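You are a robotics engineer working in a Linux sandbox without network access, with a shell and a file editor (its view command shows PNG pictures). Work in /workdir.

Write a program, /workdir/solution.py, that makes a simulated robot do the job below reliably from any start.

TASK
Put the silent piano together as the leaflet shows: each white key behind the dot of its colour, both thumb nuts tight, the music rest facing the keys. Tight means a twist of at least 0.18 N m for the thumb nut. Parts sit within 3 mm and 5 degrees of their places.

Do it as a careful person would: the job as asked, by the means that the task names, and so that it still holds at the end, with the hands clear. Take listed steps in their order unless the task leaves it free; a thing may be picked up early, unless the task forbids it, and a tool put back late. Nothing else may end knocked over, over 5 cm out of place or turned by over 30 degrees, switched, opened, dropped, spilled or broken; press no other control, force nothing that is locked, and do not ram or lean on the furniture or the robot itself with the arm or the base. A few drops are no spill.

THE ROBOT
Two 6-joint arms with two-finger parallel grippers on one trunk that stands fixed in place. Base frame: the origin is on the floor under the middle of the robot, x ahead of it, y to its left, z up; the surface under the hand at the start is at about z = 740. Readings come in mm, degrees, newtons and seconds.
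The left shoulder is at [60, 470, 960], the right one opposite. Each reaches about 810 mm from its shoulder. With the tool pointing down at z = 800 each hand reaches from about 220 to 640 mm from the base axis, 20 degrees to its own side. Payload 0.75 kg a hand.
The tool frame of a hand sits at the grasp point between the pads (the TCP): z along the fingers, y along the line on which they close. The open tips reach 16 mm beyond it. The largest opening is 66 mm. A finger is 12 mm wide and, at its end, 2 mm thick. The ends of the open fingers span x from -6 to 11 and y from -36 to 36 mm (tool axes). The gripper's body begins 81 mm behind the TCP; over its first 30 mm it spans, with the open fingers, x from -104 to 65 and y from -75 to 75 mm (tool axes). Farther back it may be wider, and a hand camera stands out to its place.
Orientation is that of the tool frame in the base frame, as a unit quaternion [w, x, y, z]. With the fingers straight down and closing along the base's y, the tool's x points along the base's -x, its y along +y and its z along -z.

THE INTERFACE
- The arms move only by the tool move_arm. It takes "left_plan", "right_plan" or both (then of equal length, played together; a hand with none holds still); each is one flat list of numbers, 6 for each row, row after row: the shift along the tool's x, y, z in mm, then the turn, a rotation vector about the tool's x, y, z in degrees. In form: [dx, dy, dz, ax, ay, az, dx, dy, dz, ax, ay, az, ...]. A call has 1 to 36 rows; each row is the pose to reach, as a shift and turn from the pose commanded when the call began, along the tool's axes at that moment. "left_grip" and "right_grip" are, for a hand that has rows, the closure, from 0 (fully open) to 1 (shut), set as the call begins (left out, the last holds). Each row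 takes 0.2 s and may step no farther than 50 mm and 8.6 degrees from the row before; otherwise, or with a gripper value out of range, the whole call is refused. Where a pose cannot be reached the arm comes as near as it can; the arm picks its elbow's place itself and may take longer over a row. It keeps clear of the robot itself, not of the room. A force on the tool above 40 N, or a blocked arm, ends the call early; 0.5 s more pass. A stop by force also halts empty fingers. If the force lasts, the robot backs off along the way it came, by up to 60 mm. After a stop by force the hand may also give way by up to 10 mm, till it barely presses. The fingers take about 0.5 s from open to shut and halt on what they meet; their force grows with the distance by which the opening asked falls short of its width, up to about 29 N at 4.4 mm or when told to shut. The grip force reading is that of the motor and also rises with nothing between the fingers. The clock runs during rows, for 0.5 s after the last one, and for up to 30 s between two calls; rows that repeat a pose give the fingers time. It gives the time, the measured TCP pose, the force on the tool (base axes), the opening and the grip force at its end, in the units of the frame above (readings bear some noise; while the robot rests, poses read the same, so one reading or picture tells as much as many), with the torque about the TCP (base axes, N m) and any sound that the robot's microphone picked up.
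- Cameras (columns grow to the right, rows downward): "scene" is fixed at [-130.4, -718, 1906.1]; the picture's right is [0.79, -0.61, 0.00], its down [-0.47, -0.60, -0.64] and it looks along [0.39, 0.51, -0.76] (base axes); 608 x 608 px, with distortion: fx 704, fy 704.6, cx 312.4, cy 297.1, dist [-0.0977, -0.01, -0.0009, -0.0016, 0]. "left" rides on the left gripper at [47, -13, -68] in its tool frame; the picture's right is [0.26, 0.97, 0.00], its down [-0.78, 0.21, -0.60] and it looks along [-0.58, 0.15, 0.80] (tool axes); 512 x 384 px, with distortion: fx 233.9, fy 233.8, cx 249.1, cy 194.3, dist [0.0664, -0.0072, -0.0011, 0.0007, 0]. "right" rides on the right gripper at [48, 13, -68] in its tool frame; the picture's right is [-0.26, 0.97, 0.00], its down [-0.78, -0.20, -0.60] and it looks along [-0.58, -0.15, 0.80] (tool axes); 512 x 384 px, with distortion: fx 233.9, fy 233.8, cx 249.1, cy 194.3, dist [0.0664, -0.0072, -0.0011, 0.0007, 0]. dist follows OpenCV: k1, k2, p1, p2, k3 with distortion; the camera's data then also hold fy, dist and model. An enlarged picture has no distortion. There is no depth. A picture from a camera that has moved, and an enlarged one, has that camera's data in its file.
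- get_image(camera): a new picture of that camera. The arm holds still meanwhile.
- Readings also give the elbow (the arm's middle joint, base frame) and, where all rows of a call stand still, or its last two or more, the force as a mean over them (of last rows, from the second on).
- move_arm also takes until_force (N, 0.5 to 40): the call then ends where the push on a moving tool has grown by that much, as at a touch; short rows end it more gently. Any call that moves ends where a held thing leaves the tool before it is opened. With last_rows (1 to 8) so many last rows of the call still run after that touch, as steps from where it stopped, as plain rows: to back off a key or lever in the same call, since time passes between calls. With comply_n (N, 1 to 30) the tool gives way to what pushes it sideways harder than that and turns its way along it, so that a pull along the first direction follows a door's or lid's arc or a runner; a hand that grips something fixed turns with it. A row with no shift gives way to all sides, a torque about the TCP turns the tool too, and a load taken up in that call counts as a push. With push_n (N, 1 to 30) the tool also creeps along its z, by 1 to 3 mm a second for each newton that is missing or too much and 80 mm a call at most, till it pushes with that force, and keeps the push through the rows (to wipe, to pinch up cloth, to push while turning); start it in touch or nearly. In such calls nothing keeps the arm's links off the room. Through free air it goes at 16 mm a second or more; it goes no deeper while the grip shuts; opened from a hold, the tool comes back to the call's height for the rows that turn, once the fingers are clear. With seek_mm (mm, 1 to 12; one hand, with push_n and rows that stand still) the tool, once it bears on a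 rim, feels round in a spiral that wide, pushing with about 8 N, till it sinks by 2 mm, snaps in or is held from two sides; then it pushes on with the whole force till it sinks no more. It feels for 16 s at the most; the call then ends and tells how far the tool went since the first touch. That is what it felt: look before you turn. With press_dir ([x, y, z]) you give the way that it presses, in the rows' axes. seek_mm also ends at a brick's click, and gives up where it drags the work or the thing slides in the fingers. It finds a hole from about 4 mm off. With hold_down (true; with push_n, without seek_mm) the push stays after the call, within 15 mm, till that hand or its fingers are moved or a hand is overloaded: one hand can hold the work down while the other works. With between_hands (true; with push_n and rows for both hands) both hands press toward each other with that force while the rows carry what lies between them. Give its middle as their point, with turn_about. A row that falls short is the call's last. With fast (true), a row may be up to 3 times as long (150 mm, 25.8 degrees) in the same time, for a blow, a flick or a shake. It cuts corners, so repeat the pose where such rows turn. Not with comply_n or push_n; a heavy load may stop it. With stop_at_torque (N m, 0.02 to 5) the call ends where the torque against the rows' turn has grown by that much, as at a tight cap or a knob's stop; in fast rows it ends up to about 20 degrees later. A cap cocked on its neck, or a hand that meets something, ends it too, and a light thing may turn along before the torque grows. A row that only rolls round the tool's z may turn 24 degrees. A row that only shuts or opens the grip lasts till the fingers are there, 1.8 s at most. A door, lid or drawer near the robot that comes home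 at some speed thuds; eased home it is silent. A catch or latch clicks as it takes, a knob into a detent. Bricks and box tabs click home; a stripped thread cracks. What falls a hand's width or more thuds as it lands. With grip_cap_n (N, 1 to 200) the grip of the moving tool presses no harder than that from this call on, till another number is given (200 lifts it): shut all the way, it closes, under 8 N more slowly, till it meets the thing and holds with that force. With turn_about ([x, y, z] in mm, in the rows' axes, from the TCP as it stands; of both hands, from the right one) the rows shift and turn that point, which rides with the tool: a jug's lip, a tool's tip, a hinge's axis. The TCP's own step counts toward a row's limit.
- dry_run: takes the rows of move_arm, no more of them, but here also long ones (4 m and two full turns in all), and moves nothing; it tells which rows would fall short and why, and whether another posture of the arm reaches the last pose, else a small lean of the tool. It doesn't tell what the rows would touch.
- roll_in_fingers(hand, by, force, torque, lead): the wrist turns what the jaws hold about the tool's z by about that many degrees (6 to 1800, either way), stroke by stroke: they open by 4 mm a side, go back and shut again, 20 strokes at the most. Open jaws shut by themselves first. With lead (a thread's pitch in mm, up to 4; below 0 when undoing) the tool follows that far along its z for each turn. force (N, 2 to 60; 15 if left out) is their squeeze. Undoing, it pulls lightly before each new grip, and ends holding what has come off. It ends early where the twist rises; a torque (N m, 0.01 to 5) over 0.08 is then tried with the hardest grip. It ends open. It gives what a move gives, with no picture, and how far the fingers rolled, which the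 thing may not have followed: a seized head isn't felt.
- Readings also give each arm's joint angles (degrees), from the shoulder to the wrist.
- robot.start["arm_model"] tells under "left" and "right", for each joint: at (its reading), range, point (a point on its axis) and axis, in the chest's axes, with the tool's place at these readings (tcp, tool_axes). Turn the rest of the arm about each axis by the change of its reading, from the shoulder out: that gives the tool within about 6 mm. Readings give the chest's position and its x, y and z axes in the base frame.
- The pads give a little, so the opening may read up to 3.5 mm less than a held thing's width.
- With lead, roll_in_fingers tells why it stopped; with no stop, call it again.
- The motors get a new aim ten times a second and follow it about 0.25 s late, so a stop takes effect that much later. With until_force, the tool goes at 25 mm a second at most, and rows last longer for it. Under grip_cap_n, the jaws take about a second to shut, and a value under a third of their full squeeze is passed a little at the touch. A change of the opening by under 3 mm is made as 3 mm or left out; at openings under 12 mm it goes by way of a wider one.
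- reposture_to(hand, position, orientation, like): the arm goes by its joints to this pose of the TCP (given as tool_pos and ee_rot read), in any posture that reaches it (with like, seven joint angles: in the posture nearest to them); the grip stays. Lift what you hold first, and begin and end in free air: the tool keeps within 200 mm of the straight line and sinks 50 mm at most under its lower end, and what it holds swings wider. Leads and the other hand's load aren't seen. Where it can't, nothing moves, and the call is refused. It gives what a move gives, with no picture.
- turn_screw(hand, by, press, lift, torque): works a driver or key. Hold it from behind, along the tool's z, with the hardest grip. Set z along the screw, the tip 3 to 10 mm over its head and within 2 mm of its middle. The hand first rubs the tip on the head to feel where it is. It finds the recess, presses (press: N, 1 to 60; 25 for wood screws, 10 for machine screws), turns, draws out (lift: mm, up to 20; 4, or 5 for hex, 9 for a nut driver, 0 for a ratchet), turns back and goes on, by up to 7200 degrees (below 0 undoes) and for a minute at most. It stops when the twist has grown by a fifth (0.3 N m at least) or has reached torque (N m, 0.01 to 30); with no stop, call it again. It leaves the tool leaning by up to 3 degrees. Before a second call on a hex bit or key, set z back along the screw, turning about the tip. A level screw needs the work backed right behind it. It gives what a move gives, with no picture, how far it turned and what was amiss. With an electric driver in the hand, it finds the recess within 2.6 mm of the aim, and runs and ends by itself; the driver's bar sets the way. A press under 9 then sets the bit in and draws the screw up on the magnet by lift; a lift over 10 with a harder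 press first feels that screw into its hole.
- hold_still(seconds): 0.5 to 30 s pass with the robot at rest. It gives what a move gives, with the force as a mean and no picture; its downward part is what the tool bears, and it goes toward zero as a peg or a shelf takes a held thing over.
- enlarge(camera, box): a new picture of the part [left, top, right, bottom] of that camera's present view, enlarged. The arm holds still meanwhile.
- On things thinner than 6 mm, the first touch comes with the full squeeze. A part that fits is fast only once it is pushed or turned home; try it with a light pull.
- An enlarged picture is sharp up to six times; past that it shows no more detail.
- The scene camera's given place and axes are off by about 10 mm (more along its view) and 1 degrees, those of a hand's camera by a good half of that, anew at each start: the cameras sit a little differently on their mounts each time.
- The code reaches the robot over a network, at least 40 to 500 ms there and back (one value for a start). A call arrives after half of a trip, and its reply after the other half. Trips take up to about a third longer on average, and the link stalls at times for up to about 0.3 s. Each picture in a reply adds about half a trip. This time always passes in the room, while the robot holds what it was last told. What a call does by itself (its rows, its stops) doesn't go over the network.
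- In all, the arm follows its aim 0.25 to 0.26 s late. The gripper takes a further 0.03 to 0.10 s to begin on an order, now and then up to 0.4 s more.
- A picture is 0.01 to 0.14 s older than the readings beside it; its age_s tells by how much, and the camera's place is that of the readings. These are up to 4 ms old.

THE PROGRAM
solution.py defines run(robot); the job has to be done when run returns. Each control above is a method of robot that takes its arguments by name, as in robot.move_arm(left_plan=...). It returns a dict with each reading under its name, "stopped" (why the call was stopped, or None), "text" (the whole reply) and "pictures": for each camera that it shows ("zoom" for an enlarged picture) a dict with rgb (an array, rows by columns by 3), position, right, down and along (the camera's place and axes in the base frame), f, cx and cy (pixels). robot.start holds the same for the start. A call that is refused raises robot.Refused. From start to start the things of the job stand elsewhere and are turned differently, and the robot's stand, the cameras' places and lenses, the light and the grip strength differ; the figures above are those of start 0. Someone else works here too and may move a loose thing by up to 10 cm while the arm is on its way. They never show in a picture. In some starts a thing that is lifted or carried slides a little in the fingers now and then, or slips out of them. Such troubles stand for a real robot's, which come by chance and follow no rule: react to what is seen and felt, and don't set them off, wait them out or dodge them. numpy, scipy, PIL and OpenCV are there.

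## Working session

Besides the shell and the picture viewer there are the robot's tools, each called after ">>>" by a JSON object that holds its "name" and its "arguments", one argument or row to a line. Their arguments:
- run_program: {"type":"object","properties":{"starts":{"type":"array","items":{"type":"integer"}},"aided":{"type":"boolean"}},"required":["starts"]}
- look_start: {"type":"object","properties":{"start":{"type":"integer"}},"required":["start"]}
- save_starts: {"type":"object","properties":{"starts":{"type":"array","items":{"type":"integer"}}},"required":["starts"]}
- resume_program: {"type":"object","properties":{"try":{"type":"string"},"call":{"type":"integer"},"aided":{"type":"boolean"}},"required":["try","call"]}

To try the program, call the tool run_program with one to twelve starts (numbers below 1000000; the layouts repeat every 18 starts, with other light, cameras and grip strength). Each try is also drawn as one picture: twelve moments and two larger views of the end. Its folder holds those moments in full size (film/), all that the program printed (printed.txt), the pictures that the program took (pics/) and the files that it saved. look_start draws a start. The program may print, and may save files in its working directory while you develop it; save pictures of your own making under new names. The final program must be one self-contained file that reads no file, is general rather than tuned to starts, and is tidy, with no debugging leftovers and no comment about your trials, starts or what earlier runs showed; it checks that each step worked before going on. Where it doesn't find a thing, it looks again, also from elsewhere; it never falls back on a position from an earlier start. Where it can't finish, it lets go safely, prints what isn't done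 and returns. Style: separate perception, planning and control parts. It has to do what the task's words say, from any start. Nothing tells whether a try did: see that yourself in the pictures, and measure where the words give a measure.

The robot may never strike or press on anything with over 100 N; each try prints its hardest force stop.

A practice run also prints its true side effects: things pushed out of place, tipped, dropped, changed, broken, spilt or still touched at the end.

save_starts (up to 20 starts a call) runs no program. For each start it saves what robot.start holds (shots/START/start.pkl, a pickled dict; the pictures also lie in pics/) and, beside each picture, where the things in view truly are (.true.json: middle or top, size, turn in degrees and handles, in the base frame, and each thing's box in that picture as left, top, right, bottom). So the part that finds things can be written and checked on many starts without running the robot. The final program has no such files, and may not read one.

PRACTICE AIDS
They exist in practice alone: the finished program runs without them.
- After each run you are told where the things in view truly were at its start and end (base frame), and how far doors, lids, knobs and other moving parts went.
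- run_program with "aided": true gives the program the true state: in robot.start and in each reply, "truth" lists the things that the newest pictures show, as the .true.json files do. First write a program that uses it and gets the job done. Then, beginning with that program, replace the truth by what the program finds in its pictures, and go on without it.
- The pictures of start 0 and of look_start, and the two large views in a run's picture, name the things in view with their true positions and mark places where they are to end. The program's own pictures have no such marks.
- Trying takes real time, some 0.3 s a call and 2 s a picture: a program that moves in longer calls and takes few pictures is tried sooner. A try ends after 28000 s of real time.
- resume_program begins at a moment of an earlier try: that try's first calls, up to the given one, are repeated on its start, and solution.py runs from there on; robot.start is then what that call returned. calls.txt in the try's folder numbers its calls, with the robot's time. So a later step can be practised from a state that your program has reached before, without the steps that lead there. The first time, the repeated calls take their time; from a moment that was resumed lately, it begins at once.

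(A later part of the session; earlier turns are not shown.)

```bash
cd /workdir; cat src/d_scene.py
```

```text
# ======================================================================
# Perception: calibrating the arms, and keeping track of the parts
# ======================================================================

class Calibration:
    """Finds the arms' errors from repeated sightings of parts that lie still on the table."""

    PRIOR = np.array([0.5, 0.5, 0.5, 1.4, 1.6, 2.0, 4.0, 5.0, 4.0, 0.4, 0.4, 0.4, 2.0, 2.0, 2.5, 0.3, 0.5, 0.1])
    MODEL_ERROR = spread_of(0.3, 0.3, 0.5, 0.2, 0.2, 0.1)
    PLANAR = [0, 1, 5]

    def __init__(self, chains):
        self.chains, self.landmarks, self.sightings = chains, [], []
        self.covariance = np.diag(np.tile(self.PRIOR, 2) ** 2)

    def new_landmark(self, T):
        self.landmarks.append(level(T))
        self.covariance = np.pad(self.covariance, (0, 3))
        self.covariance[-3:, -3:] = spread_of(30, 30, 10)
        return len(self.landmarks) - 1

    def add(self, picture, landmark, fit):
        values, axes = np.linalg.eigh(fit.information)
        values = np.maximum(values, 1e-6)
        noise = axes @ np.diag(1 / values) @ axes.T + self.MODEL_ERROR
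        seen = inverse(picture.pose) @ fit.pose
        offset = axes @ (axes.T @ fit.gradient / values)
        self.sightings.append((picture, landmark, seen, np.linalg.inv(np.linalg.cholesky(noise)), offset))

    def slopes(self, hand, q, T, landmark=None):
        """How a thing at T seems to move, in its own axes, with each unknown."""
        chain, first = self.chains[hand], 18 * HANDS.index(hand)
        slopes = np.zeros((6, len(self.covariance)))
        slopes[:, first:first + 18] = -adjoint(inverse(T) @ chain.camera(q)) @ chain.sensitivity(q)
        if landmark is not None:
            slopes[self.PLANAR, 36 + 3 * landmark + np.arange(3)] = 1
        return slopes

    def spread(self, hand, q, T, landmark=None):
        slopes = self.slopes(hand, q, T, landmark)
        return slopes @ self.covariance @ slopes.T

    def doubt(self, hand):
        """The standard deviation (mm) of a camera's place on its hand, the worst way."""
        first = 18 * HANDS.index(hand) + 6
        return np.sqrt(np.linalg.eigvalsh(self.covariance[first:first + 3, first:first + 3])[-1])

    def solve(self):
        stiffness = np.r_[np.tile(self.PRIOR, 2), np.full(3 * len(self.landmarks), 50.0)] ** -2
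        for round_ in range(4):
            errors = np.concatenate([self.chains[hand].errors for hand in HANDS])
            normal, pull = np.diag(stiffness), stiffness * np.pad(errors, (0, len(stiffness) - 36))
            for picture, landmark, seen, root, offset in self.sightings:
                T = self.landmarks[landmark]
                miss = root @ (to_vector(inverse(self.chains[picture.hand].camera(picture.q) @ seen) @ T) + offset)
                slopes = root @ self.slopes(picture.hand, picture.q, T, landmark)
                weight = 1 / (1 + miss @ miss / 12) if round_ else 1.0
                normal += weight * slopes.T @ slopes
                pull += weight * slopes.T @ miss
            self.covariance = np.linalg.inv(normal)
            step = -self.covariance @ pull
            for hand, change in zip(HANDS, step[:36].reshape(2, 18)):
                self.chains[hand].errors += change
            for index, (x, y, yaw) in enumerate(step[36:].reshape(-1, 3)):
                self.landmarks[index] = self.landmarks[index] @ shift(x, y) @ turn("z", yaw)


class Part:
    """A thing of the kit. `pose` is None while it is not known where it is."""

    def __init__(self, name, kind, shape, grasps=(), note=None):
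        self.name, self.kind, self.note, self.shape, self.template = name, kind, note, shape, Template(shape)
        self.grasps = [grasp for grasp in grasps if not shape.contains(apply(grasp.hold, hand_points(grasp.opening)[1]), 4).any()]
        self.failures, self.relays, self.misses = Counter(), 0, 0
        self.pose = self.last_pose = self.landmark = None
        self.holder = self.grasp = self.in_hand = self.seat = self.stud = None

    def loose(self):
        return self.pose is not None and not (self.holder or self.seat or self.stud)

    def flat(self):
        """Whether it stands on the table the right way up."""
        return lean_of(self.pose) < 4 and abs(self.pose[2, 3] - TABLE_Z) < 5

    def lose(self):
        self.last_pose = self.last_pose if self.pose is None else self.pose
        self.pose = self.holder = None

    def covers(self, points, margin=0.0):
        """Which points lie over the part, seen from above."""
        local = apply(inverse(self.pose), points) - self.shape.middle
        return (np.abs(local[..., :2]) < self.shape.extent[:2] + margin).all(-1)


class TableMap:
    """Where the table top is, and what stands tall behind the bed (the leaflet)."""

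    CELL = 5.0
    XS, YS = np.arange(100.0, 1000.0, CELL), np.arange(-850.0, 850.0, CELL)
    CELLS = grid(XS, YS, [TABLE_Z])

    def __init__(self, pictures, scene):
        bare = np.zeros(len(self.CELLS), bool)
        for picture in pictures:
            picture.pose = scene.chains[picture.hand].camera(picture.q)
            bare |= (picture.odds()[TABLE][picture.cells(picture.pixels_of(self.CELLS))] > 0.5) \
                & (np.linalg.norm(self.CELLS - picture.pose[:3, 3], axis=1) < 750)
        bare = cv2.morphologyEx(self.image(bare), cv2.MORPH_OPEN, np.ones((3, 3), np.uint8))
        parts = self.image(np.any([part.covers(self.CELLS, 18) for part in scene.parts if part.pose is not None], axis=0))
        _, labels = cv2.connectedComponents(bare | parts)
        patch = np.isin(labels, labels[parts > 0])
        top = np.zeros_like(bare)
        cv2.fillConvexPoly(top, cv2.convexHull(cv2.findNonZero(bare * patch)), 1)
        self.inland = self.CELL * (cv2.distanceTransform(top, cv2.DIST_L2, 3) - cv2.distanceTransform(1 - top, cv2.DIST_L2, 3))
        behind = self.CELLS - scene.bed.pose[:3, 3]
        unexplained = self.image((behind[:, 0] > 130) & (np.abs(behind[:, 1]) < 380)) & (1 - (bare | parts))
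        tall = cv2.morphologyEx(unexplained, cv2.MORPH_OPEN, np.ones((9, 9), np.uint8))
        self.heights = np.minimum(5 * self.CELL * cv2.distanceTransform(tall, cv2.DIST_L2, 3), 450)

    def image(self, cells):
        return cells.reshape(len(self.XS), len(self.YS)).astype(np.uint8)

    def from_edge(self, points):
        """How far inside the table's edge points lie."""
        i = np.clip((points[..., 0] - self.XS[0]) / self.CELL + 0.5, 0, len(self.XS) - 1).astype(int)
        j = np.clip((points[..., 1] - self.YS[0]) / self.CELL + 0.5, 0, len(self.YS) - 1).astype(int)
        return self.inland[i, j]


class Scene:
    """What is known of the table and the parts on it."""

    AT_REST = spread_of(2.0, 2.0, 0.7, 0.25, 0.25, 1.0)
    NUDGED = spread_of(7.0, 7.0, 0.7, 0.25, 0.25, 4.0)
    ROUGH = spread_of(3.0, 4.0, 0.1, 0.1, 0.1, 2.0)
    IN_FINGERS = spread_of(3.0, 1.0, 2.5, 1.0, 4.0, 1.0)
    SLIPS = (shift(), turn("y", 6), turn("y", -6), shift(x=5), shift(x=-5), shift(z=4), turn("y", 14), turn("y", -14))
    ON_PINS = spread_of(0.3, 0.3, 3.0, 1.5, 0.5, 0.15)
    ON_STUD = spread_of(0.5, 0.5, 1.0, 0.3, 0.3, 0.1)
    PERCHED = spread_of(3.0, 3.0, 3.0, 3.0, 3.0, 2.0)

    def __init__(self, chains):
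        self.chains, self.calibration, self.table = chains, Calibration(chains), None
        self.bed = Part("key bed", "bed", bed_shape())
        self.parts = [self.bed]
        self.parts += [Part(f"{name} key", "white", white_key_shape(note), white_key_grasps(note), note)
                       for note, name in enumerate(DOT_NAMES)]
        self.parts += [Part("black key", "black", black_key_shape(), black_key_grasps()) for _ in BLACK_PINS]
        self.parts += [Part("key rail", "rail", rail_shape(), rail_grasps())]
        self.parts += [Part("thumb nut", "nut", nut_shape(), nut_grasps()) for _ in range(2)]
        self.parts += [Part("music rest", "rest", rest_shape(), rest_grasps())]
        self.seats, self.hints = seats_on_bed(), []

    def missing(self):
        return [part for part in self.parts if part.pose is None]

    def held(self):
        return next((part for part in self.parts if part.holder), None)

    def open_seats(self, part):
        taken = [other.seat or other.stud for other in self.parts]
        return [seat for seat in self.seats if (seat.kind, seat.note) == (part.kind, part.note) and seat not in taken]

    def bodies(self, without=None):
        return [(part.shape, part.pose) for part in self.parts
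                if part is not without and part.pose is not None and part.seat is None]

    def obstacles(self):
        """What the hands have to keep clear of; a lost part counts as lying where it was."""
        places = ((part, part.last_pose if part.pose is None else part.pose) for part in self.parts)
        return [(part, T) for part, T in places if T is not None and not (part.holder or part.seat)]

    def join(self, part, seat):
        """Count a part as seated: from now on it is a piece of the bed's shape."""
        part.seat, part.stud = seat, None
        self.bed.shape = Shape(bed_shape().solids + [solid.moved(other.seat.pose) for other in self.parts
                                                     if other.seat for solid in other.shape.solids])
        self.bed.template = Template(self.bed.shape)

    # ----- from afar -----

    def track(self, picture, part, spread):
        """Fit a part near where it is thought to be. Returns the fit if it is good, and
        whether the picture shows that the part is gone."""
        if part.template.support(picture, part.pose)[0].max() < 0.3:
            return None, False
        blur = np.sqrt(spread[0, 0] + spread[1, 1] + 4 * spread[5, 5])
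        start = part.template.polish(picture, part.pose, spread) if blur > 4 else None
        fit = Fit(picture, part.shape, part.pose, spread, self.bodies(part), start)
        shown, agreement = part.template.support(picture, fit.pose)
        if fit.share > 0.55 and agreement > 0.2:
            return fit, False
        return None, shown.mean() > 0.5 and len(fit.edges.ids) > 25 and fit.share < 0.35 and agreement < 0

    def explained(self, model, T):
        """Whether a part at T would lie largely where known parts are."""
        spots = apply(T, model.template.points[model.template.materials != TABLE])
        return sum(part.covers(spots, 3).mean() for part in self.parts if part.loose()) > 0.35

    def next_hint(self):
        """The corners of the likeliest thing that was glimpsed and is still unexplained."""
        kinds = [part.kind for part in self.missing()]
        self.hints = [(count, model, T) for count, model, T in self.hints if model.kind in kinds and not self.explained(model, T)]
        if not self.hints:
            return None
        _, model, T = max(self.hints, key=lambda hint: hint[0])
        self.hints = [hint for hint in self.hints if gap(hint[2], T)[0] > 25]
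        return apply(T, model.shape.middle + model.shape.extent * grid((-1, 0, 1), (-1, 0, 1), (-1, 1)))

    def likelihood(self, points):
        """How likely a missing part is to lie at each point: near where it was, else around the bed."""
        centre = (self.bed.last_pose if self.bed.pose is None else self.bed.pose)[:3, 3]
        odds = np.exp(-(((points - centre) / (330, 650, np.inf)) ** 2).sum(1))
        for part in self.missing():
            if part.last_pose is not None:
                odds += 30 * np.exp(-(((points - apply(part.last_pose, part.shape.middle)) / (120, 120, np.inf)) ** 2).sum(1))
        return odds

    def still_open(self, picture, points):
        """How much doubt a picture leaves about what lies at each point."""
        pixels = picture.pixels_of(points)
        shown = picture.shows(pixels, 12) & (np.linalg.norm(points - picture.pose[:3, 3], axis=1) < 500)
        busy = cv2.blur(np.float32(picture.odds()[IVORY:].max(0) > 0.3), (17, 17))[picture.cells(pixels)] > 0.15
        known = np.any([part.covers(points, 15) for part in self.parts if part.loose()] or [shown & False], axis=0)
        return np.where(shown, np.where(busy & ~known, 0.65, 0.2), 1.0)

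    def discover(self, picture, kind):
        """Look all over a picture for the missing parts of a kind; yields each with its fit.

        What looks right but isn't shown well enough is noted as a hint for the next view.
        """
        missing = [part for part in self.missing() if part.kind == kind]
        known = [part for part in self.parts if part.loose()]

        def free(places):
            near = np.linalg.norm(places - picture.pose[:3, 3], axis=1) < 620
            return near & ~np.any([part.covers(places) for part in known] or [~near], axis=0)

        model = self.parts[2] if kind == "white" else missing[0]
        for guess in model.template.candidates(picture, TABLE_Z, free, len(missing) + 2):
            waiting = [part for part in missing if part.pose is None]
            if not waiting or self.explained(model, guess):
                continue
            spread = self.ROUGH + self.calibration.spread(picture.hand, picture.q, guess)
            start = model.template.polish(picture, guess, spread)
            note = dot_colour(picture, start) if kind == "white" else None
            part = next((part for part in waiting if part.note == note), None)
            fit = Fit(picture, (part or model).shape, guess, 4 * spread, self.bodies(part), start)
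            shown, agreement = (part or model).template.support(picture, fit.pose)
            if part and fit.pinned and fit.share > 0.58 and agreement > 0.3 and shown.min() > 0.3 and shown.mean() > 0.45:
                part.pose = fit.pose
                yield part, fit
            elif fit.count > 30 and fit.share > 0.4 and agreement > 0.5:
                self.hints.append((fit.count, model, fit.pose))

    def study(self, picture):
        """Use a picture of the untouched table to calibrate the arms and to find the parts."""
        calibration = self.calibration
        for kinds in (("bed",), STEPS):
            self.place(picture)
            for part in [part for part in self.parts if part.kind in kinds and part.pose is not None]:
                spread = calibration.spread(picture.hand, picture.q, part.pose, part.landmark)
                fit, gone = self.track(picture, part, 2 * spread + self.AT_REST / 4)
                if fit:
                    calibration.add(picture, part.landmark, fit)
                elif gone:
                    part.lose()
            for kind in kinds:
                if any(part.kind == kind for part in self.missing()) and (kind == "bed" or self.bed.pose is not None):
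                    for part, fit in self.discover(picture, kind):
                        part.landmark = calibration.new_landmark(fit.pose)
                        calibration.add(picture, part.landmark, fit)
            calibration.solve()
        self.place(picture)

    def place(self, picture):
        """Bring the parts and a picture's camera up to date with the calibration."""
        for part in self.parts:
            if part.pose is not None:
                part.pose = self.calibration.landmarks[part.landmark]
        picture.place(self.chains[picture.hand], int(4 + 3 * self.calibration.doubt(picture.hand)))

    def review(self, picture):
        """Use a picture, once the arms are calibrated, to see what has moved and what was missing."""
        for part in [part for part in self.parts if part.loose() and part.flat()]:
            fit, gone = self.track(picture, part, self.AT_REST)
            if gone:
                part.lose()
            elif fit and fit.pinned:
                part.pose = level(fit.pose)
        for kind in ("bed",) + STEPS:
            if any(part.kind == kind for part in self.missing()):
                list(self.discover(picture, kind))

    # ----- from close by -----

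    def refit(self, picture, part, guess, spread, start=None):
        fit = Fit(picture, part.shape, guess, spread, self.bodies(part), start, (8.0, 4.0, 2.0, 1.5))
        return fit if fit.count >= 25 and fit.share > 0.5 else None

    def confirm(self, picture, part):
        """Sharpen the pose of a part that lies still; it is lost if it isn't there."""
        guess, spreads = (level(part.pose), (self.AT_REST, self.NUDGED)) if part.flat() else (part.pose, (self.PERCHED,) * 2)
        fit = self.refit(picture, part, guess, spreads[0]) \
            or self.refit(picture, part, guess, spreads[1], part.template.polish(picture, guess, spreads[1]))
        if fit is None:
            part.lose()
            raise Trouble(f"the {part.name} isn't where it was")
        part.pose = fit.pose

    def follow_bed(self, picture):
        """Follow the bed, which the work shifts a little, as far as a picture shows it."""
        fit = self.refit(picture, self.bed, level(self.bed.pose), self.AT_REST)
        if fit:
            self.bed.pose = fit.pose
        elif len(Edges(picture, self.bed.shape, self.bed.pose, self.bodies(self.bed)).ids) > 70:
            self.confirm(picture, self.bed)

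    def measure_hold(self, picture, part):
        """See how a part lies in the fingers; it counts as lying as before unless the picture shows otherwise."""
        tool = self.chains[part.holder].tool(picture.q)
        guess, to_part = tool @ part.in_hand, adjoint(inverse(part.in_hand) @ PAD)
        spread = to_part @ self.IN_FINGERS @ to_part.T
        fit = self.refit(picture, part, guess, spread / 12)
        for slip in self.SLIPS:
            if fit is None or fit.share < 0.88:
                other = self.refit(picture, part, guess, spread, tool @ PAD @ slip @ inverse(PAD) @ part.in_hand)
                if other and other.merit() > (1.1 * fit.merit() + 4 if fit else 30):
                    fit = other
        part.pose = guess if fit is None else fit.pose
        part.in_hand = inverse(tool) @ part.pose

    def above_seat(self, picture, part, seat):
        """How far a part that was let go stands above its seat at its highest hole; None if it isn't seen on its pins."""
        self.follow_bed(picture)
        guess = seat.nearest(self.bed.pose, part.pose)
        fits = [self.refit(picture, part, guess, self.ON_PINS, raised(guess, share * seat.depth)) for share in (0, 0.3, 0.6)]
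        if not any(fits):
            return None
        part.pose = max(filter(None, fits), key=Fit.merit).pose
        return seat.offsets(self.bed.pose, part.pose)[:, 2].max()

    def height_on_stud(self, picture, nut, height):
        """How high a nut, thought to be about `height` above its seat, rides on its stud; None if it doesn't show there."""
        nut.pose = raised(self.bed.pose @ nut.stud.pose, height)
        self.follow_bed(picture)
        nut.pose = raised(self.bed.pose @ nut.stud.pose, height)
        fit = self.refit(picture, nut, nut.pose, self.ON_STUD)
        if fit is None:
            return None
        nut.pose = fit.pose
        return nut.stud.offsets(self.bed.pose, nut.pose)[0, 2]
```

```bash
cd /workdir; cat src/e_plan.py src/f_moves.py
```

```text
# ======================================================================
# Planning: clearances, routes and views
# ======================================================================

def underside(shape):
    """Points all over a shape's bounding box, leaving out its inside."""
    axes = [np.linspace(low, high, int((high - low) / 12) + 2) for low, high in zip(shape.low, shape.high)]
    points = grid(*axes)
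    return points[np.isclose(np.abs(points - shape.middle), shape.extent).sum(1) >= 2]


class Relief:
    """The heights of everything on the table, to check clearances against."""

    ORIGIN, SIZE = np.array([100.0, -850.0]), (900, 1700)
    ARM_FOOT = ((125, 25.0), (80, 250.0))
    TRUNK_FRONT, TRUNK_HEIGHT = 178, 92.0

    def __init__(self, scene, without=(), reserved=()):
        self.table = scene.table
        heights = np.zeros(self.SIZE, np.float32)
        bodies = [(part.shape, T) for part, T in scene.obstacles() if part not in without]
        tops = [apply(T, solid.corners()) for shape, T in [*bodies, *reserved] for solid in shape.solids]
        for corners in sorted(tops, key=lambda corners: corners[:, 2].max()):
            outline = cv2.convexHull(np.round(8 * (corners[:, 1::-1] - self.ORIGIN[::-1])).astype(np.int32))
            cv2.fillConvexPoly(heights, outline, float(corners[:, 2].max() - TABLE_Z), shift=3)
        for chain in scene.chains.values():
            for radius, height in self.ARM_FOOT:
                cv2.circle(heights, np.round(chain.shoulder[1::-1] - self.ORIGIN[::-1]).astype(int).tolist(), radius, height, -1)
        trunk = heights[:self.TRUNK_FRONT - int(self.ORIGIN[0])]
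        trunk[:] = np.maximum(trunk, self.TRUNK_HEIGHT)
        if self.table is not None:
            heights = np.maximum(heights, cv2.resize(self.table.heights, self.SIZE[::-1]))
        self.near = cv2.dilate(heights, np.ones((5, 5), np.uint8))
        self.wide = cv2.dilate(heights, np.ones((15, 15), np.uint8))

    def room(self, poses, points, wide=True):
        """For each pose, how far the lowest of the points stays above what is under it."""
        world = points @ np.swapaxes(poses[..., :3, :3], -1, -2) + poses[..., None, :3, 3]
        cells = np.clip(world[..., :2] - self.ORIGIN + 0.5, 0, np.array(self.SIZE) - 1).astype(int)
        return (world[..., 2] - TABLE_Z - (self.wide if wide else self.near)[cells[..., 0], cells[..., 1]]).min(-1)

    def hand_room(self, tools, opening):
        """Height to spare under a hand that works close to things."""
        ends, others = hand_points(round(opening))
        return np.minimum(self.room(tools, ends, wide=False), self.room(tools, others) - 5)


def straight(chain, start, goal, step=8.0):
    """Joint angles along the straight way between two tool poses."""
    distance, angle = gap(start, goal)
    count = int(max(distance / step, angle / 3)) + 1
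    return chain.joints(np.stack([between(start, goal, k / count) for k in range(1, count + 1)]))


def swings(chain, start, goal):
    """Ways between two postures: first one that turns about the vertical, then the joints' own."""
    count = int(np.abs((goal - start) * (2, 2, 2, 1, 1, 1)).max() / 4) + 2
    fractions = np.linspace(0, 1, count + 1)[1:]
    A, B = chain.tool(start), chain.tool(goal)
    by_joints = goal[0] - start[0] - goal[5] + start[5]
    heading = by_joints + wrap(yaw_of(B @ turn("z", 90)) - yaw_of(A @ turn("z", 90)) - by_joints)
    wrists = [(T @ shift(z=-chain.HAND))[:3, 3] for T in (A, B)]
    ends = [pose(rotation=T[:3, :3]) for T in (A, turn("z", -heading) @ B)]
    yield chain.joints(np.stack([pose(wrists[0] + f * (wrists[1] - wrists[0])) @ turn("z", f * heading)
                                 @ between(*ends, f) @ shift(z=chain.HAND) for f in fractions]))
    yield start + fractions[:, None] * (goal - start)


def route(chain, relief, start, goal, opening, load=None):
    """A free way from one posture to another: up, across as low as will do, and down.

    `load` is the held part, which has to stay over the table. Returns the joint angles, or None.
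    """
    points = np.concatenate(hand_points(round(opening)))
    if load is not None:
        points = np.concatenate([points, apply(load.in_hand, underside(load.shape))])
    ends = [chain.tool(start), chain.tool(goal)]

    def across(a, b):
        for way in swings(chain, a, b):
            if chain.slack(way).min() > -2 and np.abs(np.diff(way, axis=0)).max() < 30:
                tools = np.stack([chain.tool(q) for q in way])
                if relief.room(tools, points).min() > 12 and (load is None or over_table(tools)):
                    return way

    def over_table(tools):
        inland = relief.table.from_edge((tools @ load.in_hand @ np.r_[load.shape.middle, 1])[:, :3])
        return inland.min() >= min(inland[0], inland[-1], 50) - 8

    lifts = [max(0.0, 18 - relief.room(T, points)) for T in ends]
    levels = [T[2, 3] + min(lift, 90.0) for T, lift in zip(ends, lifts)]
    for extra in (0, 15, 35, 60, 90, 130):
        tops = [raised(T, max(level, min(levels) + extra) - T[2, 3]) for T, level in zip(ends, levels)]
        up, down = straight(chain, ends[0], tops[0]), straight(chain, tops[1], ends[1])
        a, b = up[-1], chain.joints(tops[1])
        if min(chain.slack(np.vstack([up, down, b]))) < -2:
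            break
        stops = [[]] if extra < 60 else [[]] + [[q] for q in detours(chain, a, b)]
        for stop in stops:
            legs = [across(*leg) for leg in zip([a] + stop, stop + [b])]
            if all(leg is not None for leg in legs):
                return np.vstack([up, *legs, down])
    return None


def detours(chain, start, goal):
    """Postures beside the way between two others."""
    middles = (chain.tool(q) for q in ((start + goal) / 2, 0.8 * start + 0.2 * goal, 0.2 * start + 0.8 * goal))
    postures = [chain.joints(shift(x, 0, z) @ middle) for middle in middles
                for x, z in ((-60, 0), (60, 0), (-130, 20), (0, 80), (-100, 100))]
    return [q for q in postures if chain.slack(q) > 0]


class Views:
    """A stock of postures, high over the near half of the table, from which a hand can look."""

    def __init__(self, chain, side):
        rng = np.random.default_rng(0)
        draws = rng.uniform((220, -60, 890, -180, -10, -25), (440, 640, 1080, 180, 50, 25), (4000, 6))
        tools = np.stack([pointing((x, side * y, z), *angles) for x, y, z, *angles in draws])
        postures = chain.joints(tools)
        usable = (chain.slack(postures) > 6) & (postures[:, 2] > 28) & (np.abs(postures[:, 3]) < 70)
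        self.chain, self.postures, self.tools = chain, postures[usable], tools[usable]

    def sight(self, lens, points, farthest):
        """Which points each posture would show, through the lens of an earlier picture."""
        cameras = self.tools @ self.chain.camera_in_tool()
        offsets = points - cameras[:, None, :3, 3]
        distances = np.linalg.norm(offsets, axis=2)
        return lens.shows(lens.project(offsets @ cameras[:, :3, :3]), 12) \
            & (distances < farthest) & (-offsets[..., 2] > 0.66 * distances)

    def travel(self, q):
        return np.abs((self.postures - q) * (2, 2, 2, 1, 1, 1)).max(1)

    def worth(self, lens, points, interest, q):
        """How much of interest each posture would show, for the way there from `q`."""
        return (self.sight(lens, points, 480) + 0.4 * self.sight(lens, points, 340)) @ interest / (1 + self.travel(q) / 1500)


# ======================================================================
# Planning: which hand takes which part how, and where it puts it
# ======================================================================

Hold = namedtuple("Hold", "hand grasp hold cost")
Pick = namedtuple("Pick", "part hand grasp cost spot")
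Delivery = namedtuple("Delivery", "pose seat lift")
HOVER = 36.0
LEAST_STROKE = 60
RELAY_COST = 1.5
TRIES_PER_HOLD = 3


def strain(chain, tools, margin=3.0):
    """How hard tool poses, and those just above them, are to reach: 0 at ease, infinite out of reach."""
    q = chain.joints(np.stack([tools, raised(tools, HOVER)]))
    stretch = np.maximum(52 - q[..., 2], 0) / 20
    cramp = np.maximum(14 - np.minimum(q - chain.LOW, chain.HIGH - q)[..., [0, 1, 3, 4, 5]], 0) / 12
    cost = stretch ** 2 + (cramp ** 2).sum(-1)
    return np.where((chain.slack(q) > margin) & (q[..., 2] > 19 + 2 * margin), cost, np.inf).max(0)


def stroke_range(chain, relief, axis, hold):
    """How far (degrees) a hand that holds a nut can swing about its upright `axis`, clockwise and back."""
    limits = []
    for sign in (-1, 1):
        angles = sign * np.arange(0.0, 330.0, 5.0)
        tools = np.stack([axis @ turn("z", angle) @ hold for angle in angles])
        q, room = chain.joints(raised(tools, 8)), relief.room(tools, hand_points(36)[1])
        good = (chain.slack(q) > 2) & (q[:, 2] > min(26, q[0, 2] - 4)) & (room > min(6, room[0] - 1))
        good[1:] &= np.abs(np.diff(q, axis=0)).max(1) < 20
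        limits.append(angles[max(np.argmin(np.r_[good, False]) - 1, 0)])
    return limits


class Planner:
    """Chooses grasps and places for the scene as it stands."""

    SPOTS = np.stack([shift(x, y, TABLE_Z) @ turn("z", yaw) for x, y, yaw
                      in grid(np.arange(225.0, 620, 26), np.arange(-420.0, 421, 28), np.arange(0.0, 360, 30))])

    def __init__(self, scene):
        self.scene, self.chains, self.relief = scene, scene.chains, Relief(scene)
        self.known_takers = {}

    def seating(self, part, hand, grasp, hold, margin=3.0):
        """The best way to seat a part that is held so, and its cost."""
        options = [(np.inf, None)]
        for seat in self.scene.open_seats(part) if grasp.exact else ():
            goals = seat.poses(self.scene.bed.pose)
            tools = raised(goals, min(seat.depth, 12)) @ hold
            costs = strain(self.chains[hand], tools, margin) + grasp.cost
            lifts = np.maximum(2.0 - self.relief.hand_room(goals @ hold, grasp.release), 0.0)
            costs[lifts > max(seat.depth - 5 - margin, 4 - margin)] = np.inf
            if part.kind == "nut":
                steps = LEAST_STROKE // 15
                costs = np.max([np.roll(costs, step) for step in range(steps + 1)], axis=0)
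                roll = self.chains[hand].joints(tools)[:, 5]
                costs = costs + np.nan_to_num(roll + 170) / 600
                costs[~(np.roll(roll, steps) > roll)] = np.inf
            best = costs.argmin()
            options.append((costs[best], Delivery(goals[best], seat, lifts[best])))
        return min(options, key=lambda option: option[0])

    def takers(self, part):
        """The hands and grasps that can seat a part, with their costs."""
        if (part.kind, part.note) not in self.known_takers:
            costs, takers = {}, []
            for hand, grasp in product(HANDS, part.grasps):
                key = (hand, grasp.tilt if part.kind == "nut" else grasp)
                if key not in costs:
                    costs[key] = self.seating(part, hand, grasp, grasp.hold)[0]
                takers.append(Hold(hand, grasp, grasp.hold, costs[key]))
            self.known_takers[part.kind, part.note] = [taker for taker in takers if taker.cost < np.inf]
        return self.known_takers[part.kind, part.note]

    def givers(self, part):
        """The hands and grasps that can lift a part from where it lies, with their costs."""
        relief = Relief(self.scene, without=[part])
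        grasps = [grasp for grasp in part.grasps if relief.hand_room(part.pose @ grasp.hold, grasp.opening) > 1]
        givers = (Hold(hand, grasp, grasp.hold, strain(self.chains[hand], part.pose @ grasp.hold) + 0.3 * grasp.cost
                       + part.failures[hand, grasp]) for hand, grasp in product(HANDS, grasps))
        return [giver for giver in givers if giver.cost < np.inf]

    def direct(self, part):
        """The best way to take a part straight to its seat."""
        seating = {(taker.hand, taker.grasp): taker.cost for taker in self.takers(part)}
        picks = [Pick(part, hand, grasp, cost + seating.get((hand, grasp), np.inf), None)
                 for hand, grasp, _, cost in self.givers(part)]
        return min(picks, key=lambda pick: pick.cost, default=Pick(part, None, None, np.inf, None))

    def free_spots(self, part, relief):
        """Where on the table a part could lie, and what each place costs."""
        base = underside(part.shape)
        base = np.c_[base, np.ones(len(base))][base[:, 2] < 1]
        spots = self.SPOTS[::12] if part.kind == "nut" else self.SPOTS
        spots = spots[self.scene.table.from_edge(spots @ np.r_[part.shape.middle, 1]) > 30]
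        spots = spots[self.scene.table.from_edge(base @ np.swapaxes(spots, 1, 2)).min(1) > 14]
        spots = spots[relief.room(spots, base[:, :3]) > -1]
        middles = (spots @ np.r_[part.shape.middle, 1])[:, :3]
        tight = relief.room(spots, base[:, :3] + 8 * np.sign(base[:, :3] - part.shape.middle) * (1, 1, 0)) < -1
        return spots, np.linalg.norm(middles - part.pose[:3, 3], axis=1) / 600 + 15 / self.scene.table.from_edge(middles) + 0.5 * tight

    def relay(self, part, givers, without=(), reserved=()):
        """The best spot on the table for one of the `givers` to leave a part for a hand that can seat it."""
        relief, takers = Relief(self.scene, [part, *without], reserved), self.takers(part)
        spots, costs = self.free_spots(part, relief)
        best = Pick(part, None, None, np.inf, None)
        if not (givers and takers and len(spots)):
            return best
        give, take = (np.array([strain(self.chains[way.hand], spots @ way.hold) + way.cost for way in ways])
                      for ways in (givers, takers))

        def cheapest(ways, prices, spot, margin):
            free = (k for k in np.argsort(prices)[:np.isfinite(prices).sum()]
                    if relief.hand_room(spot @ ways[k].hold, ways[k].grasp.opening + margin) > 1)
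            return next(((ways[k], prices[k]) for k in free), (None, np.inf))

        bounds = costs + give.min(0) + take.min(0)
        for index in np.argsort(bounds):
            if bounds[index] >= best.cost - 0.1:
                break
            giver, price = cheapest(givers, give[:, index], spots[index], 0)
            cost = costs[index] + price + cheapest(takers, take[:, index], spots[index], 6)[1]
            if cost < best.cost:
                best = Pick(part, giver.hand, giver.grasp, cost, spots[index])
        return best

    def make_room(self, part):
        """The move that clears away what keeps a part from being passed on."""
        for kinds in (("nut",), ("nut", "rail"), STEPS):
            movable = [other for other in self.scene.parts if other.kind in kinds and other.loose() and other is not part]
            wish = self.relay(part, self.givers(part), movable)
            if wish.spot is not None:
                room = Shape([box(*np.c_[part.shape.low - (22, 10, 0), part.shape.high + (22, 10, 0)], UNKNOWN, False)])
                outline = apply(wish.spot, underside(room))
                for other in sorted(movable, key=lambda other: -other.covers(outline, 10).sum())[:2]:
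                    pick = self.relay(other, self.givers(other), reserved=[(room, wish.spot)])
                    if pick.spot is not None and other.covers(outline, 10).any():
                        return pick
        raise Trouble(f"no hand can get the {part.name} to its place")

    def next_pick(self, parts):
        """The part to fetch next, if need be only to pass it on by way of the table."""
        parts = sorted(parts, key=lambda part: abs(part.pose[1, 3]))
        best = min(map(self.direct, parts), key=lambda pick: pick.cost)
        for part in parts:
            toll = RELAY_COST * (1 + part.relays)
            if best.cost > min((taker.cost for taker in self.takers(part)), default=np.inf) + toll:
                pick = self.relay(part, self.givers(part))
                if pick.cost + toll < best.cost:
                    return pick
        return best if best.cost < np.inf else self.make_room(parts[0])

    def delivery(self, part):
        """Where the held part goes: to its seat if the hand can get it there, else to the table."""
        hold = inverse(part.in_hand)
        cost, delivery = self.seating(part, part.holder, part.grasp, hold, margin=0.0)
        if cost < np.inf and part.misses < TRIES_PER_HOLD:
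            return delivery
        spot = self.relay(part, [Hold(part.holder, part.grasp, hold, 0.0)]).spot
        return Delivery(part.last_pose if spot is None else spot, None, 0.0)
```

```bash
cd /workdir; cat src/g_arm.py src/h_job.py
```

```text
# ======================================================================
# Control: the arms
# ======================================================================

class Arm:
    """One arm, steered joint by joint so that its sag and friction are made up for."""

    WIDEST = 66.0
    WHOLE_PICTURE = (0, 0, 512, 384)
    LEAST_STEP = np.array([0.05, 0.06, 0.08, 0.15, 0.15, 0.15])
    RUN_UP = np.array([0.6, 0.0, 0.0, 0.8, 0.0, 1.0])

    def __init__(self, robot, hand):
        self.robot, self.hand = robot, hand
        start = robot.start
        shoulder = np.array(start["chest position"]) + start["arm_model"][hand]["point"][1]
        self.side = np.sign(shoulder[1])
        self.signs = np.array([-self.side, 1, 1, -self.side, 1, -self.side])
        self.nominal = Chain(shoulder)
        self.read(start)
        lens = start["pictures"][hand]
        camera = pose(lens["position"], orthonormal(np.array([lens["right"], lens["down"], lens["along"]]).T))
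        self.chain = Chain(shoulder, inverse(self.nominal.tool(self.q)) @ camera)
        self.aim, self.wanted, self.since, self.direction = None, self.q, self.q, np.zeros(6)
        self.learned, self.table_colours = np.zeros((2, 6)), []

    def read(self, reply):
        """Take the joint angles from a reply, sharpened by the finer reading of the tool's pose."""
        w, x, y, z = reply[f"{self.hand}_ee_rot"]
        tool = pose(reply[f"{self.hand}_tool_pos"], Rotation.from_quat([x, y, z, w]).as_matrix())
        q = self.signs * np.delete(reply[f"{self.hand}_joint angles"], 2)
        weights = 1 / np.array([0.12, 0.12, 0.12, 0.06, 0.06, 0.06])
        slopes = np.vstack([self.nominal.jacobian(q, tool) * weights[:, None], np.eye(6) / 0.035])
        misses = np.r_[to_vector(inverse(self.nominal.tool(q)) @ tool) * weights, np.zeros(6)]
        self.q = q + np.linalg.lstsq(slopes, misses, rcond=None)[0]
        self.opening = float(reply[f"{self.hand}_grip_width"])

    def tool(self):
        return self.chain.tool(self.q)

    def picture(self, box=WHOLE_PICTURE):
        data = self.robot.enlarge(camera=self.hand, box=[float(edge) for edge in box])["pictures"]["zoom"]
        colour = table_colour(data["rgb"])
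        if colour is not None and len(self.table_colours) < 8:
            self.table_colours.append(colour)
        gain = COLOURS[TABLE] / np.median(self.table_colours or [COLOURS[TABLE]], axis=0)
        picture = Picture(data, self.hand, self.q, self.opening, gain)
        picture.place(self.chain, 4)
        return picture

    def anchor(self):
        """Command the pose that the arm stands in, so that later rows count from a known pose."""
        aim = self.nominal.tool(self.q - self.lag(self.q, np.zeros(6)))
        x, y, z, w = Rotation.from_matrix(aim[:3, :3]).as_quat()
        self.read(self.robot.reposture_to(hand=self.hand, position=aim[:3, 3].tolist(), orientation=[w, x, y, z],
                                          like=np.insert(self.signs * self.q, 2, 0).tolist()))
        self.aim, self.wanted, self.since, self.direction = aim, self.q, self.q, np.zeros(6)

    def lag(self, q, direction):
        """How far each joint stands beyond its command after moving that way (0: at rest)."""
        torque = self.nominal.gravity(q)
        sag = 0.2 * np.array([0, 1, 0, 0, 0, 0]) + torque * (0, 0.125, 0.17, 1.3, 1.3, 0)
        friction = np.array([0.12, 0.15, 0.5, 0.15, 0.22, 0.25]) + np.abs(torque) * (0, 0.085, 0, 0, 0, 0)
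        return sag - direction * friction + ((1 + direction) * self.learned[0] + (1 - direction) * self.learned[1]) / 2

    def play(self, aims, **options):
        """Send commanded poses as rows, in as many calls as they need."""
        rows, most_turn = [], 25.0 if options.get("fast") else 8.3
        for aim in aims:
            last = rows[-1] if rows else self.aim
            distance, angle = gap(last, aim)
            count = int(max(distance / 48, angle / most_turn)) + 1
            rows += [between(last, aim, k / count) for k in range(1, count + 1)]
        while rows:
            count = 1
            while count < min(len(rows), 36) and gap(self.aim, rows[count])[1] < 178 - most_turn:
                count += 1
            plan = [float(value) for row in rows[:count] for value in to_vector(inverse(self.aim) @ row)]
            reply = self.robot.move_arm(**{f"{self.hand}_plan": plan}, **options)
            self.read(reply)
            self.aim, rows = rows[count - 1], rows[count:]
            if reply["stopped"]:
                self.aim = None
                raise Stopped(f"the {self.hand} arm was {reply['stopped']}")

    def in_reach(self, postures):
        if np.isnan(postures).any():
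            raise Trouble(f"the {self.hand} arm can't reach that far")
        return postures

    def aims(self, postures):
        """What to command so that the joints pass through these postures."""
        aims = []
        for q in postures:
            moved = np.abs(q - self.since) > self.LEAST_STEP
            self.direction = np.where(moved, np.sign(q - self.since), self.direction)
            self.since, self.wanted = np.where(moved, q, self.since), q
            aims.append(self.nominal.tool(q - self.lag(q, self.direction)))
        return aims

    def paced(self, way, pace):
        """Postures along a way at up to `pace` mm a row, closer together toward its end."""
        tools = [self.nominal.tool(q) for q in self.in_reach(way)]
        lengths = [max(distance, 4.5 * angle * pace / 30, 1e-6) for distance, angle in map(gap, tools, tools[1:])]
        marks = np.r_[0, np.cumsum(lengths)]
        stations, stride = [marks[-1]], min(pace, 2.0)
        while stations[0] > 1.3 * stride:
            stations.insert(0, stations[0] - stride)
            stride = min(pace, 2.2 * stride)
        return np.stack([np.interp(stations, marks, angles) for angles in way.T], axis=1)

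    def follow(self, way, pace=30.0, **options):
        if self.aim is None:
            self.anchor()
        self.play(self.aims(self.paced(np.vstack([self.wanted, way]), pace)), **options)

    def goal(self):
        """The pose that the tool was last sent to."""
        return self.chain.tool(self.q if self.aim is None else self.wanted)

    def slide(self, T, pace=12.0, **options):
        """Move the tool straight to a pose."""
        self.follow(straight(self.chain, self.goal(), T), pace, **options)

    def rise(self, height, pace=12.0, **options):
        self.slide(raised(self.goal(), height), pace, **options)

    def sweep(self, tools, **options):
        """Move the tool through poses, one a row."""
        if self.aim is None:
            self.anchor()
        self.play(self.aims(self.in_reach(self.chain.joints(np.stack(tools)))), **options)

    def ease(self, T, height=12.0):
        """Come down to a pose with every joint sliding one way, which makes its friction repeatable."""
        if self.aim is None:
            self.anchor()
        top, goal, below = (self.chain.joints(raised(T, z)) for z in (height, 0, -height))
        onward = np.where(below >= goal, 1, -1)
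        start = top - onward * np.maximum(self.RUN_UP - onward * (goal - top), 0) * (self.RUN_UP > 0)
        postures = np.vstack([self.paced(np.stack([self.wanted, start]), 12.0), self.paced(np.stack([start, goal]), 3.5)])
        self.play(self.aims(postures))
        miss = np.clip(self.q - goal, -0.6, 0.6)
        self.learned = np.clip(self.learned + 0.3 * miss * np.array([self.direction > 0, self.direction < 0]), -0.9, 0.9)

    def closure(self, opening):
        return {f"{self.hand}_grip": float(np.clip(1 - opening / self.WIDEST, 0, 1))}

    def grip(self, opening, **options):
        if self.aim is None:
            self.anchor()
        self.play([self.aim], **self.closure(opening), **options)


# ======================================================================
# Control: moving about and looking over the table
# ======================================================================

class Rig:
    """Both arms and the scene they work in."""

    CELLS = grid(np.arange(220.0, 821, 30), np.arange(-720.0, 721, 30), [TABLE_Z])

    def __init__(self, robot):
        self.arms = {hand: Arm(robot, hand) for hand in HANDS}
        self.scene = Scene({hand: arm.chain for hand, arm in self.arms.items()})
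        self.views = {hand: Views(arm.chain, arm.side) for hand, arm in self.arms.items()}
        self.lenses, self.survey_pictures = {}, []

    def travel(self, arm, goal, opening=None):
        """Go to a posture by a free way, with the other arm out of the way."""
        for other in self.arms.values():
            if other is not arm:
                self.park(other)
        self.go(arm, goal, opening)

    def go(self, arm, goal, opening=None):
        load = self.scene.held()
        load = load if load and load.holder == arm.hand else None
        way = route(arm.chain, Relief(self.scene), arm.q, goal, max(arm.opening, opening or 0), load)
        if way is None:
            raise Trouble(f"no free way for the {arm.hand} arm")
        arm.follow(way, 22.0 if load else 36.0, **(arm.closure(opening) if opening else {}))

    def park(self, arm):
        place = np.array([300.0, arm.side * 470.0, 960.0])
        if np.linalg.norm(arm.tool()[:3, 3] - place) > 60:
            goal = arm.chain.joints(pointing(place, 180))
            self.go(arm, np.r_[goal[:5], np.clip(arm.q[5], -150, 150)])

    def look_from(self, arm, posture):
        self.travel(arm, posture, Arm.WIDEST)
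        picture = self.lenses[arm.hand] = arm.picture()
        if self.scene.table is None:
            self.survey_pictures.append(picture)
            self.scene.study(picture)
        else:
            self.scene.review(picture)
        return picture

    def best_view(self, points, interest, used):
        """The arm and the unused posture that would show the most of interest."""
        worth = {hand: views.worth(self.lenses[hand], points, interest, self.arms[hand].q) * ~used[hand]
                 for hand, views in self.views.items()}
        hand = max(HANDS, key=lambda hand: worth[hand].max())
        best = worth[hand].argmax()
        used[hand] |= self.views[hand].travel(self.views[hand].postures[best]) < 25
        return self.arms[hand], self.views[hand].postures[best]

    def no_views(self):
        return {hand: np.zeros(len(views.postures), bool) for hand, views in self.views.items()}

    def views_of(self, shape, T, count):
        """Pictures of a shape at T from one place after another."""
        points, used = apply(T, underside(shape)), self.no_views()
        for _ in range(count):
            arm, posture = self.best_view(points, np.ones(len(points)), used)
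            self.travel(arm, posture, Arm.WIDEST)
            yield arm.picture()

    def survey(self):
        """Calibrate both arms on the bed, then look around until every part is found."""
        scene = self.scene
        for arm in self.arms.values():
            arm.grip(Arm.WIDEST)
            self.lenses[arm.hand] = arm.picture()
        interest = np.exp(-((self.CELLS[:, 0] - 450) / 220) ** 2 - (self.CELLS[:, 1] / 200) ** 2)
        for arm in self.arms.values():
            views = self.views[arm.hand]
            used = np.zeros(len(views.postures), bool)
            for _ in range(12):
                sightings = sum(picture.hand == arm.hand and landmark == scene.bed.landmark
                                for picture, landmark, *_ in scene.calibration.sightings)
                if scene.bed.pose is None:
                    sight = views.sight(self.lenses[arm.hand], self.CELLS, 520)
                    best = (sight @ interest).argmax()
                    interest[sight[best]] *= 0.5
                elif sightings < 2 or scene.calibration.doubt(arm.hand) > 0.6:
                    best = self.telling_view(arm, used, sightings)
                else:
                    break
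                used[best] = True
                self.look_from(arm, views.postures[best])
        if scene.bed.pose is None:
            raise Trouble("the key bed is not to be seen")
        self.search(least=4)
        scene.table = TableMap(self.survey_pictures, scene)

    def telling_view(self, arm, used, sightings):
        """The view of the bed that would tell the most about an arm's errors."""
        scene, views, bed = self.scene, self.views[arm.hand], self.scene.bed
        shown = views.sight(self.lenses[arm.hand], apply(bed.pose, bed.template.points), 460).mean(1) * ~used
        choices = np.nonzero(shown >= min(0.55, 0.9 * shown.max()) if sightings else shown == shown.max())[0]
        noise = 2 * scene.calibration.MODEL_ERROR
        gains = [np.linalg.slogdet(noise + scene.calibration.spread(arm.hand, q, bed.pose, bed.landmark))[1]
                 for q in views.postures[choices]]
        return choices[np.argmax(gains + 2 * shown[choices] - views.travel(arm.q)[choices] / 300)]

    def search(self, least=0, most=16):
        """Look at the table from new places, the likeliest first, until no part is missing."""
        scene, unseen, used = self.scene, np.ones(len(self.CELLS)), self.no_views()
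        for count in range(most):
            if count >= least and not scene.missing():
                return
            points = scene.next_hint()
            if points is None:
                points, interest = self.CELLS, unseen * scene.likelihood(self.CELLS)
            else:
                interest = np.ones(len(points))
            unseen *= scene.still_open(self.look_from(*self.best_view(points, interest, used)), self.CELLS)
```

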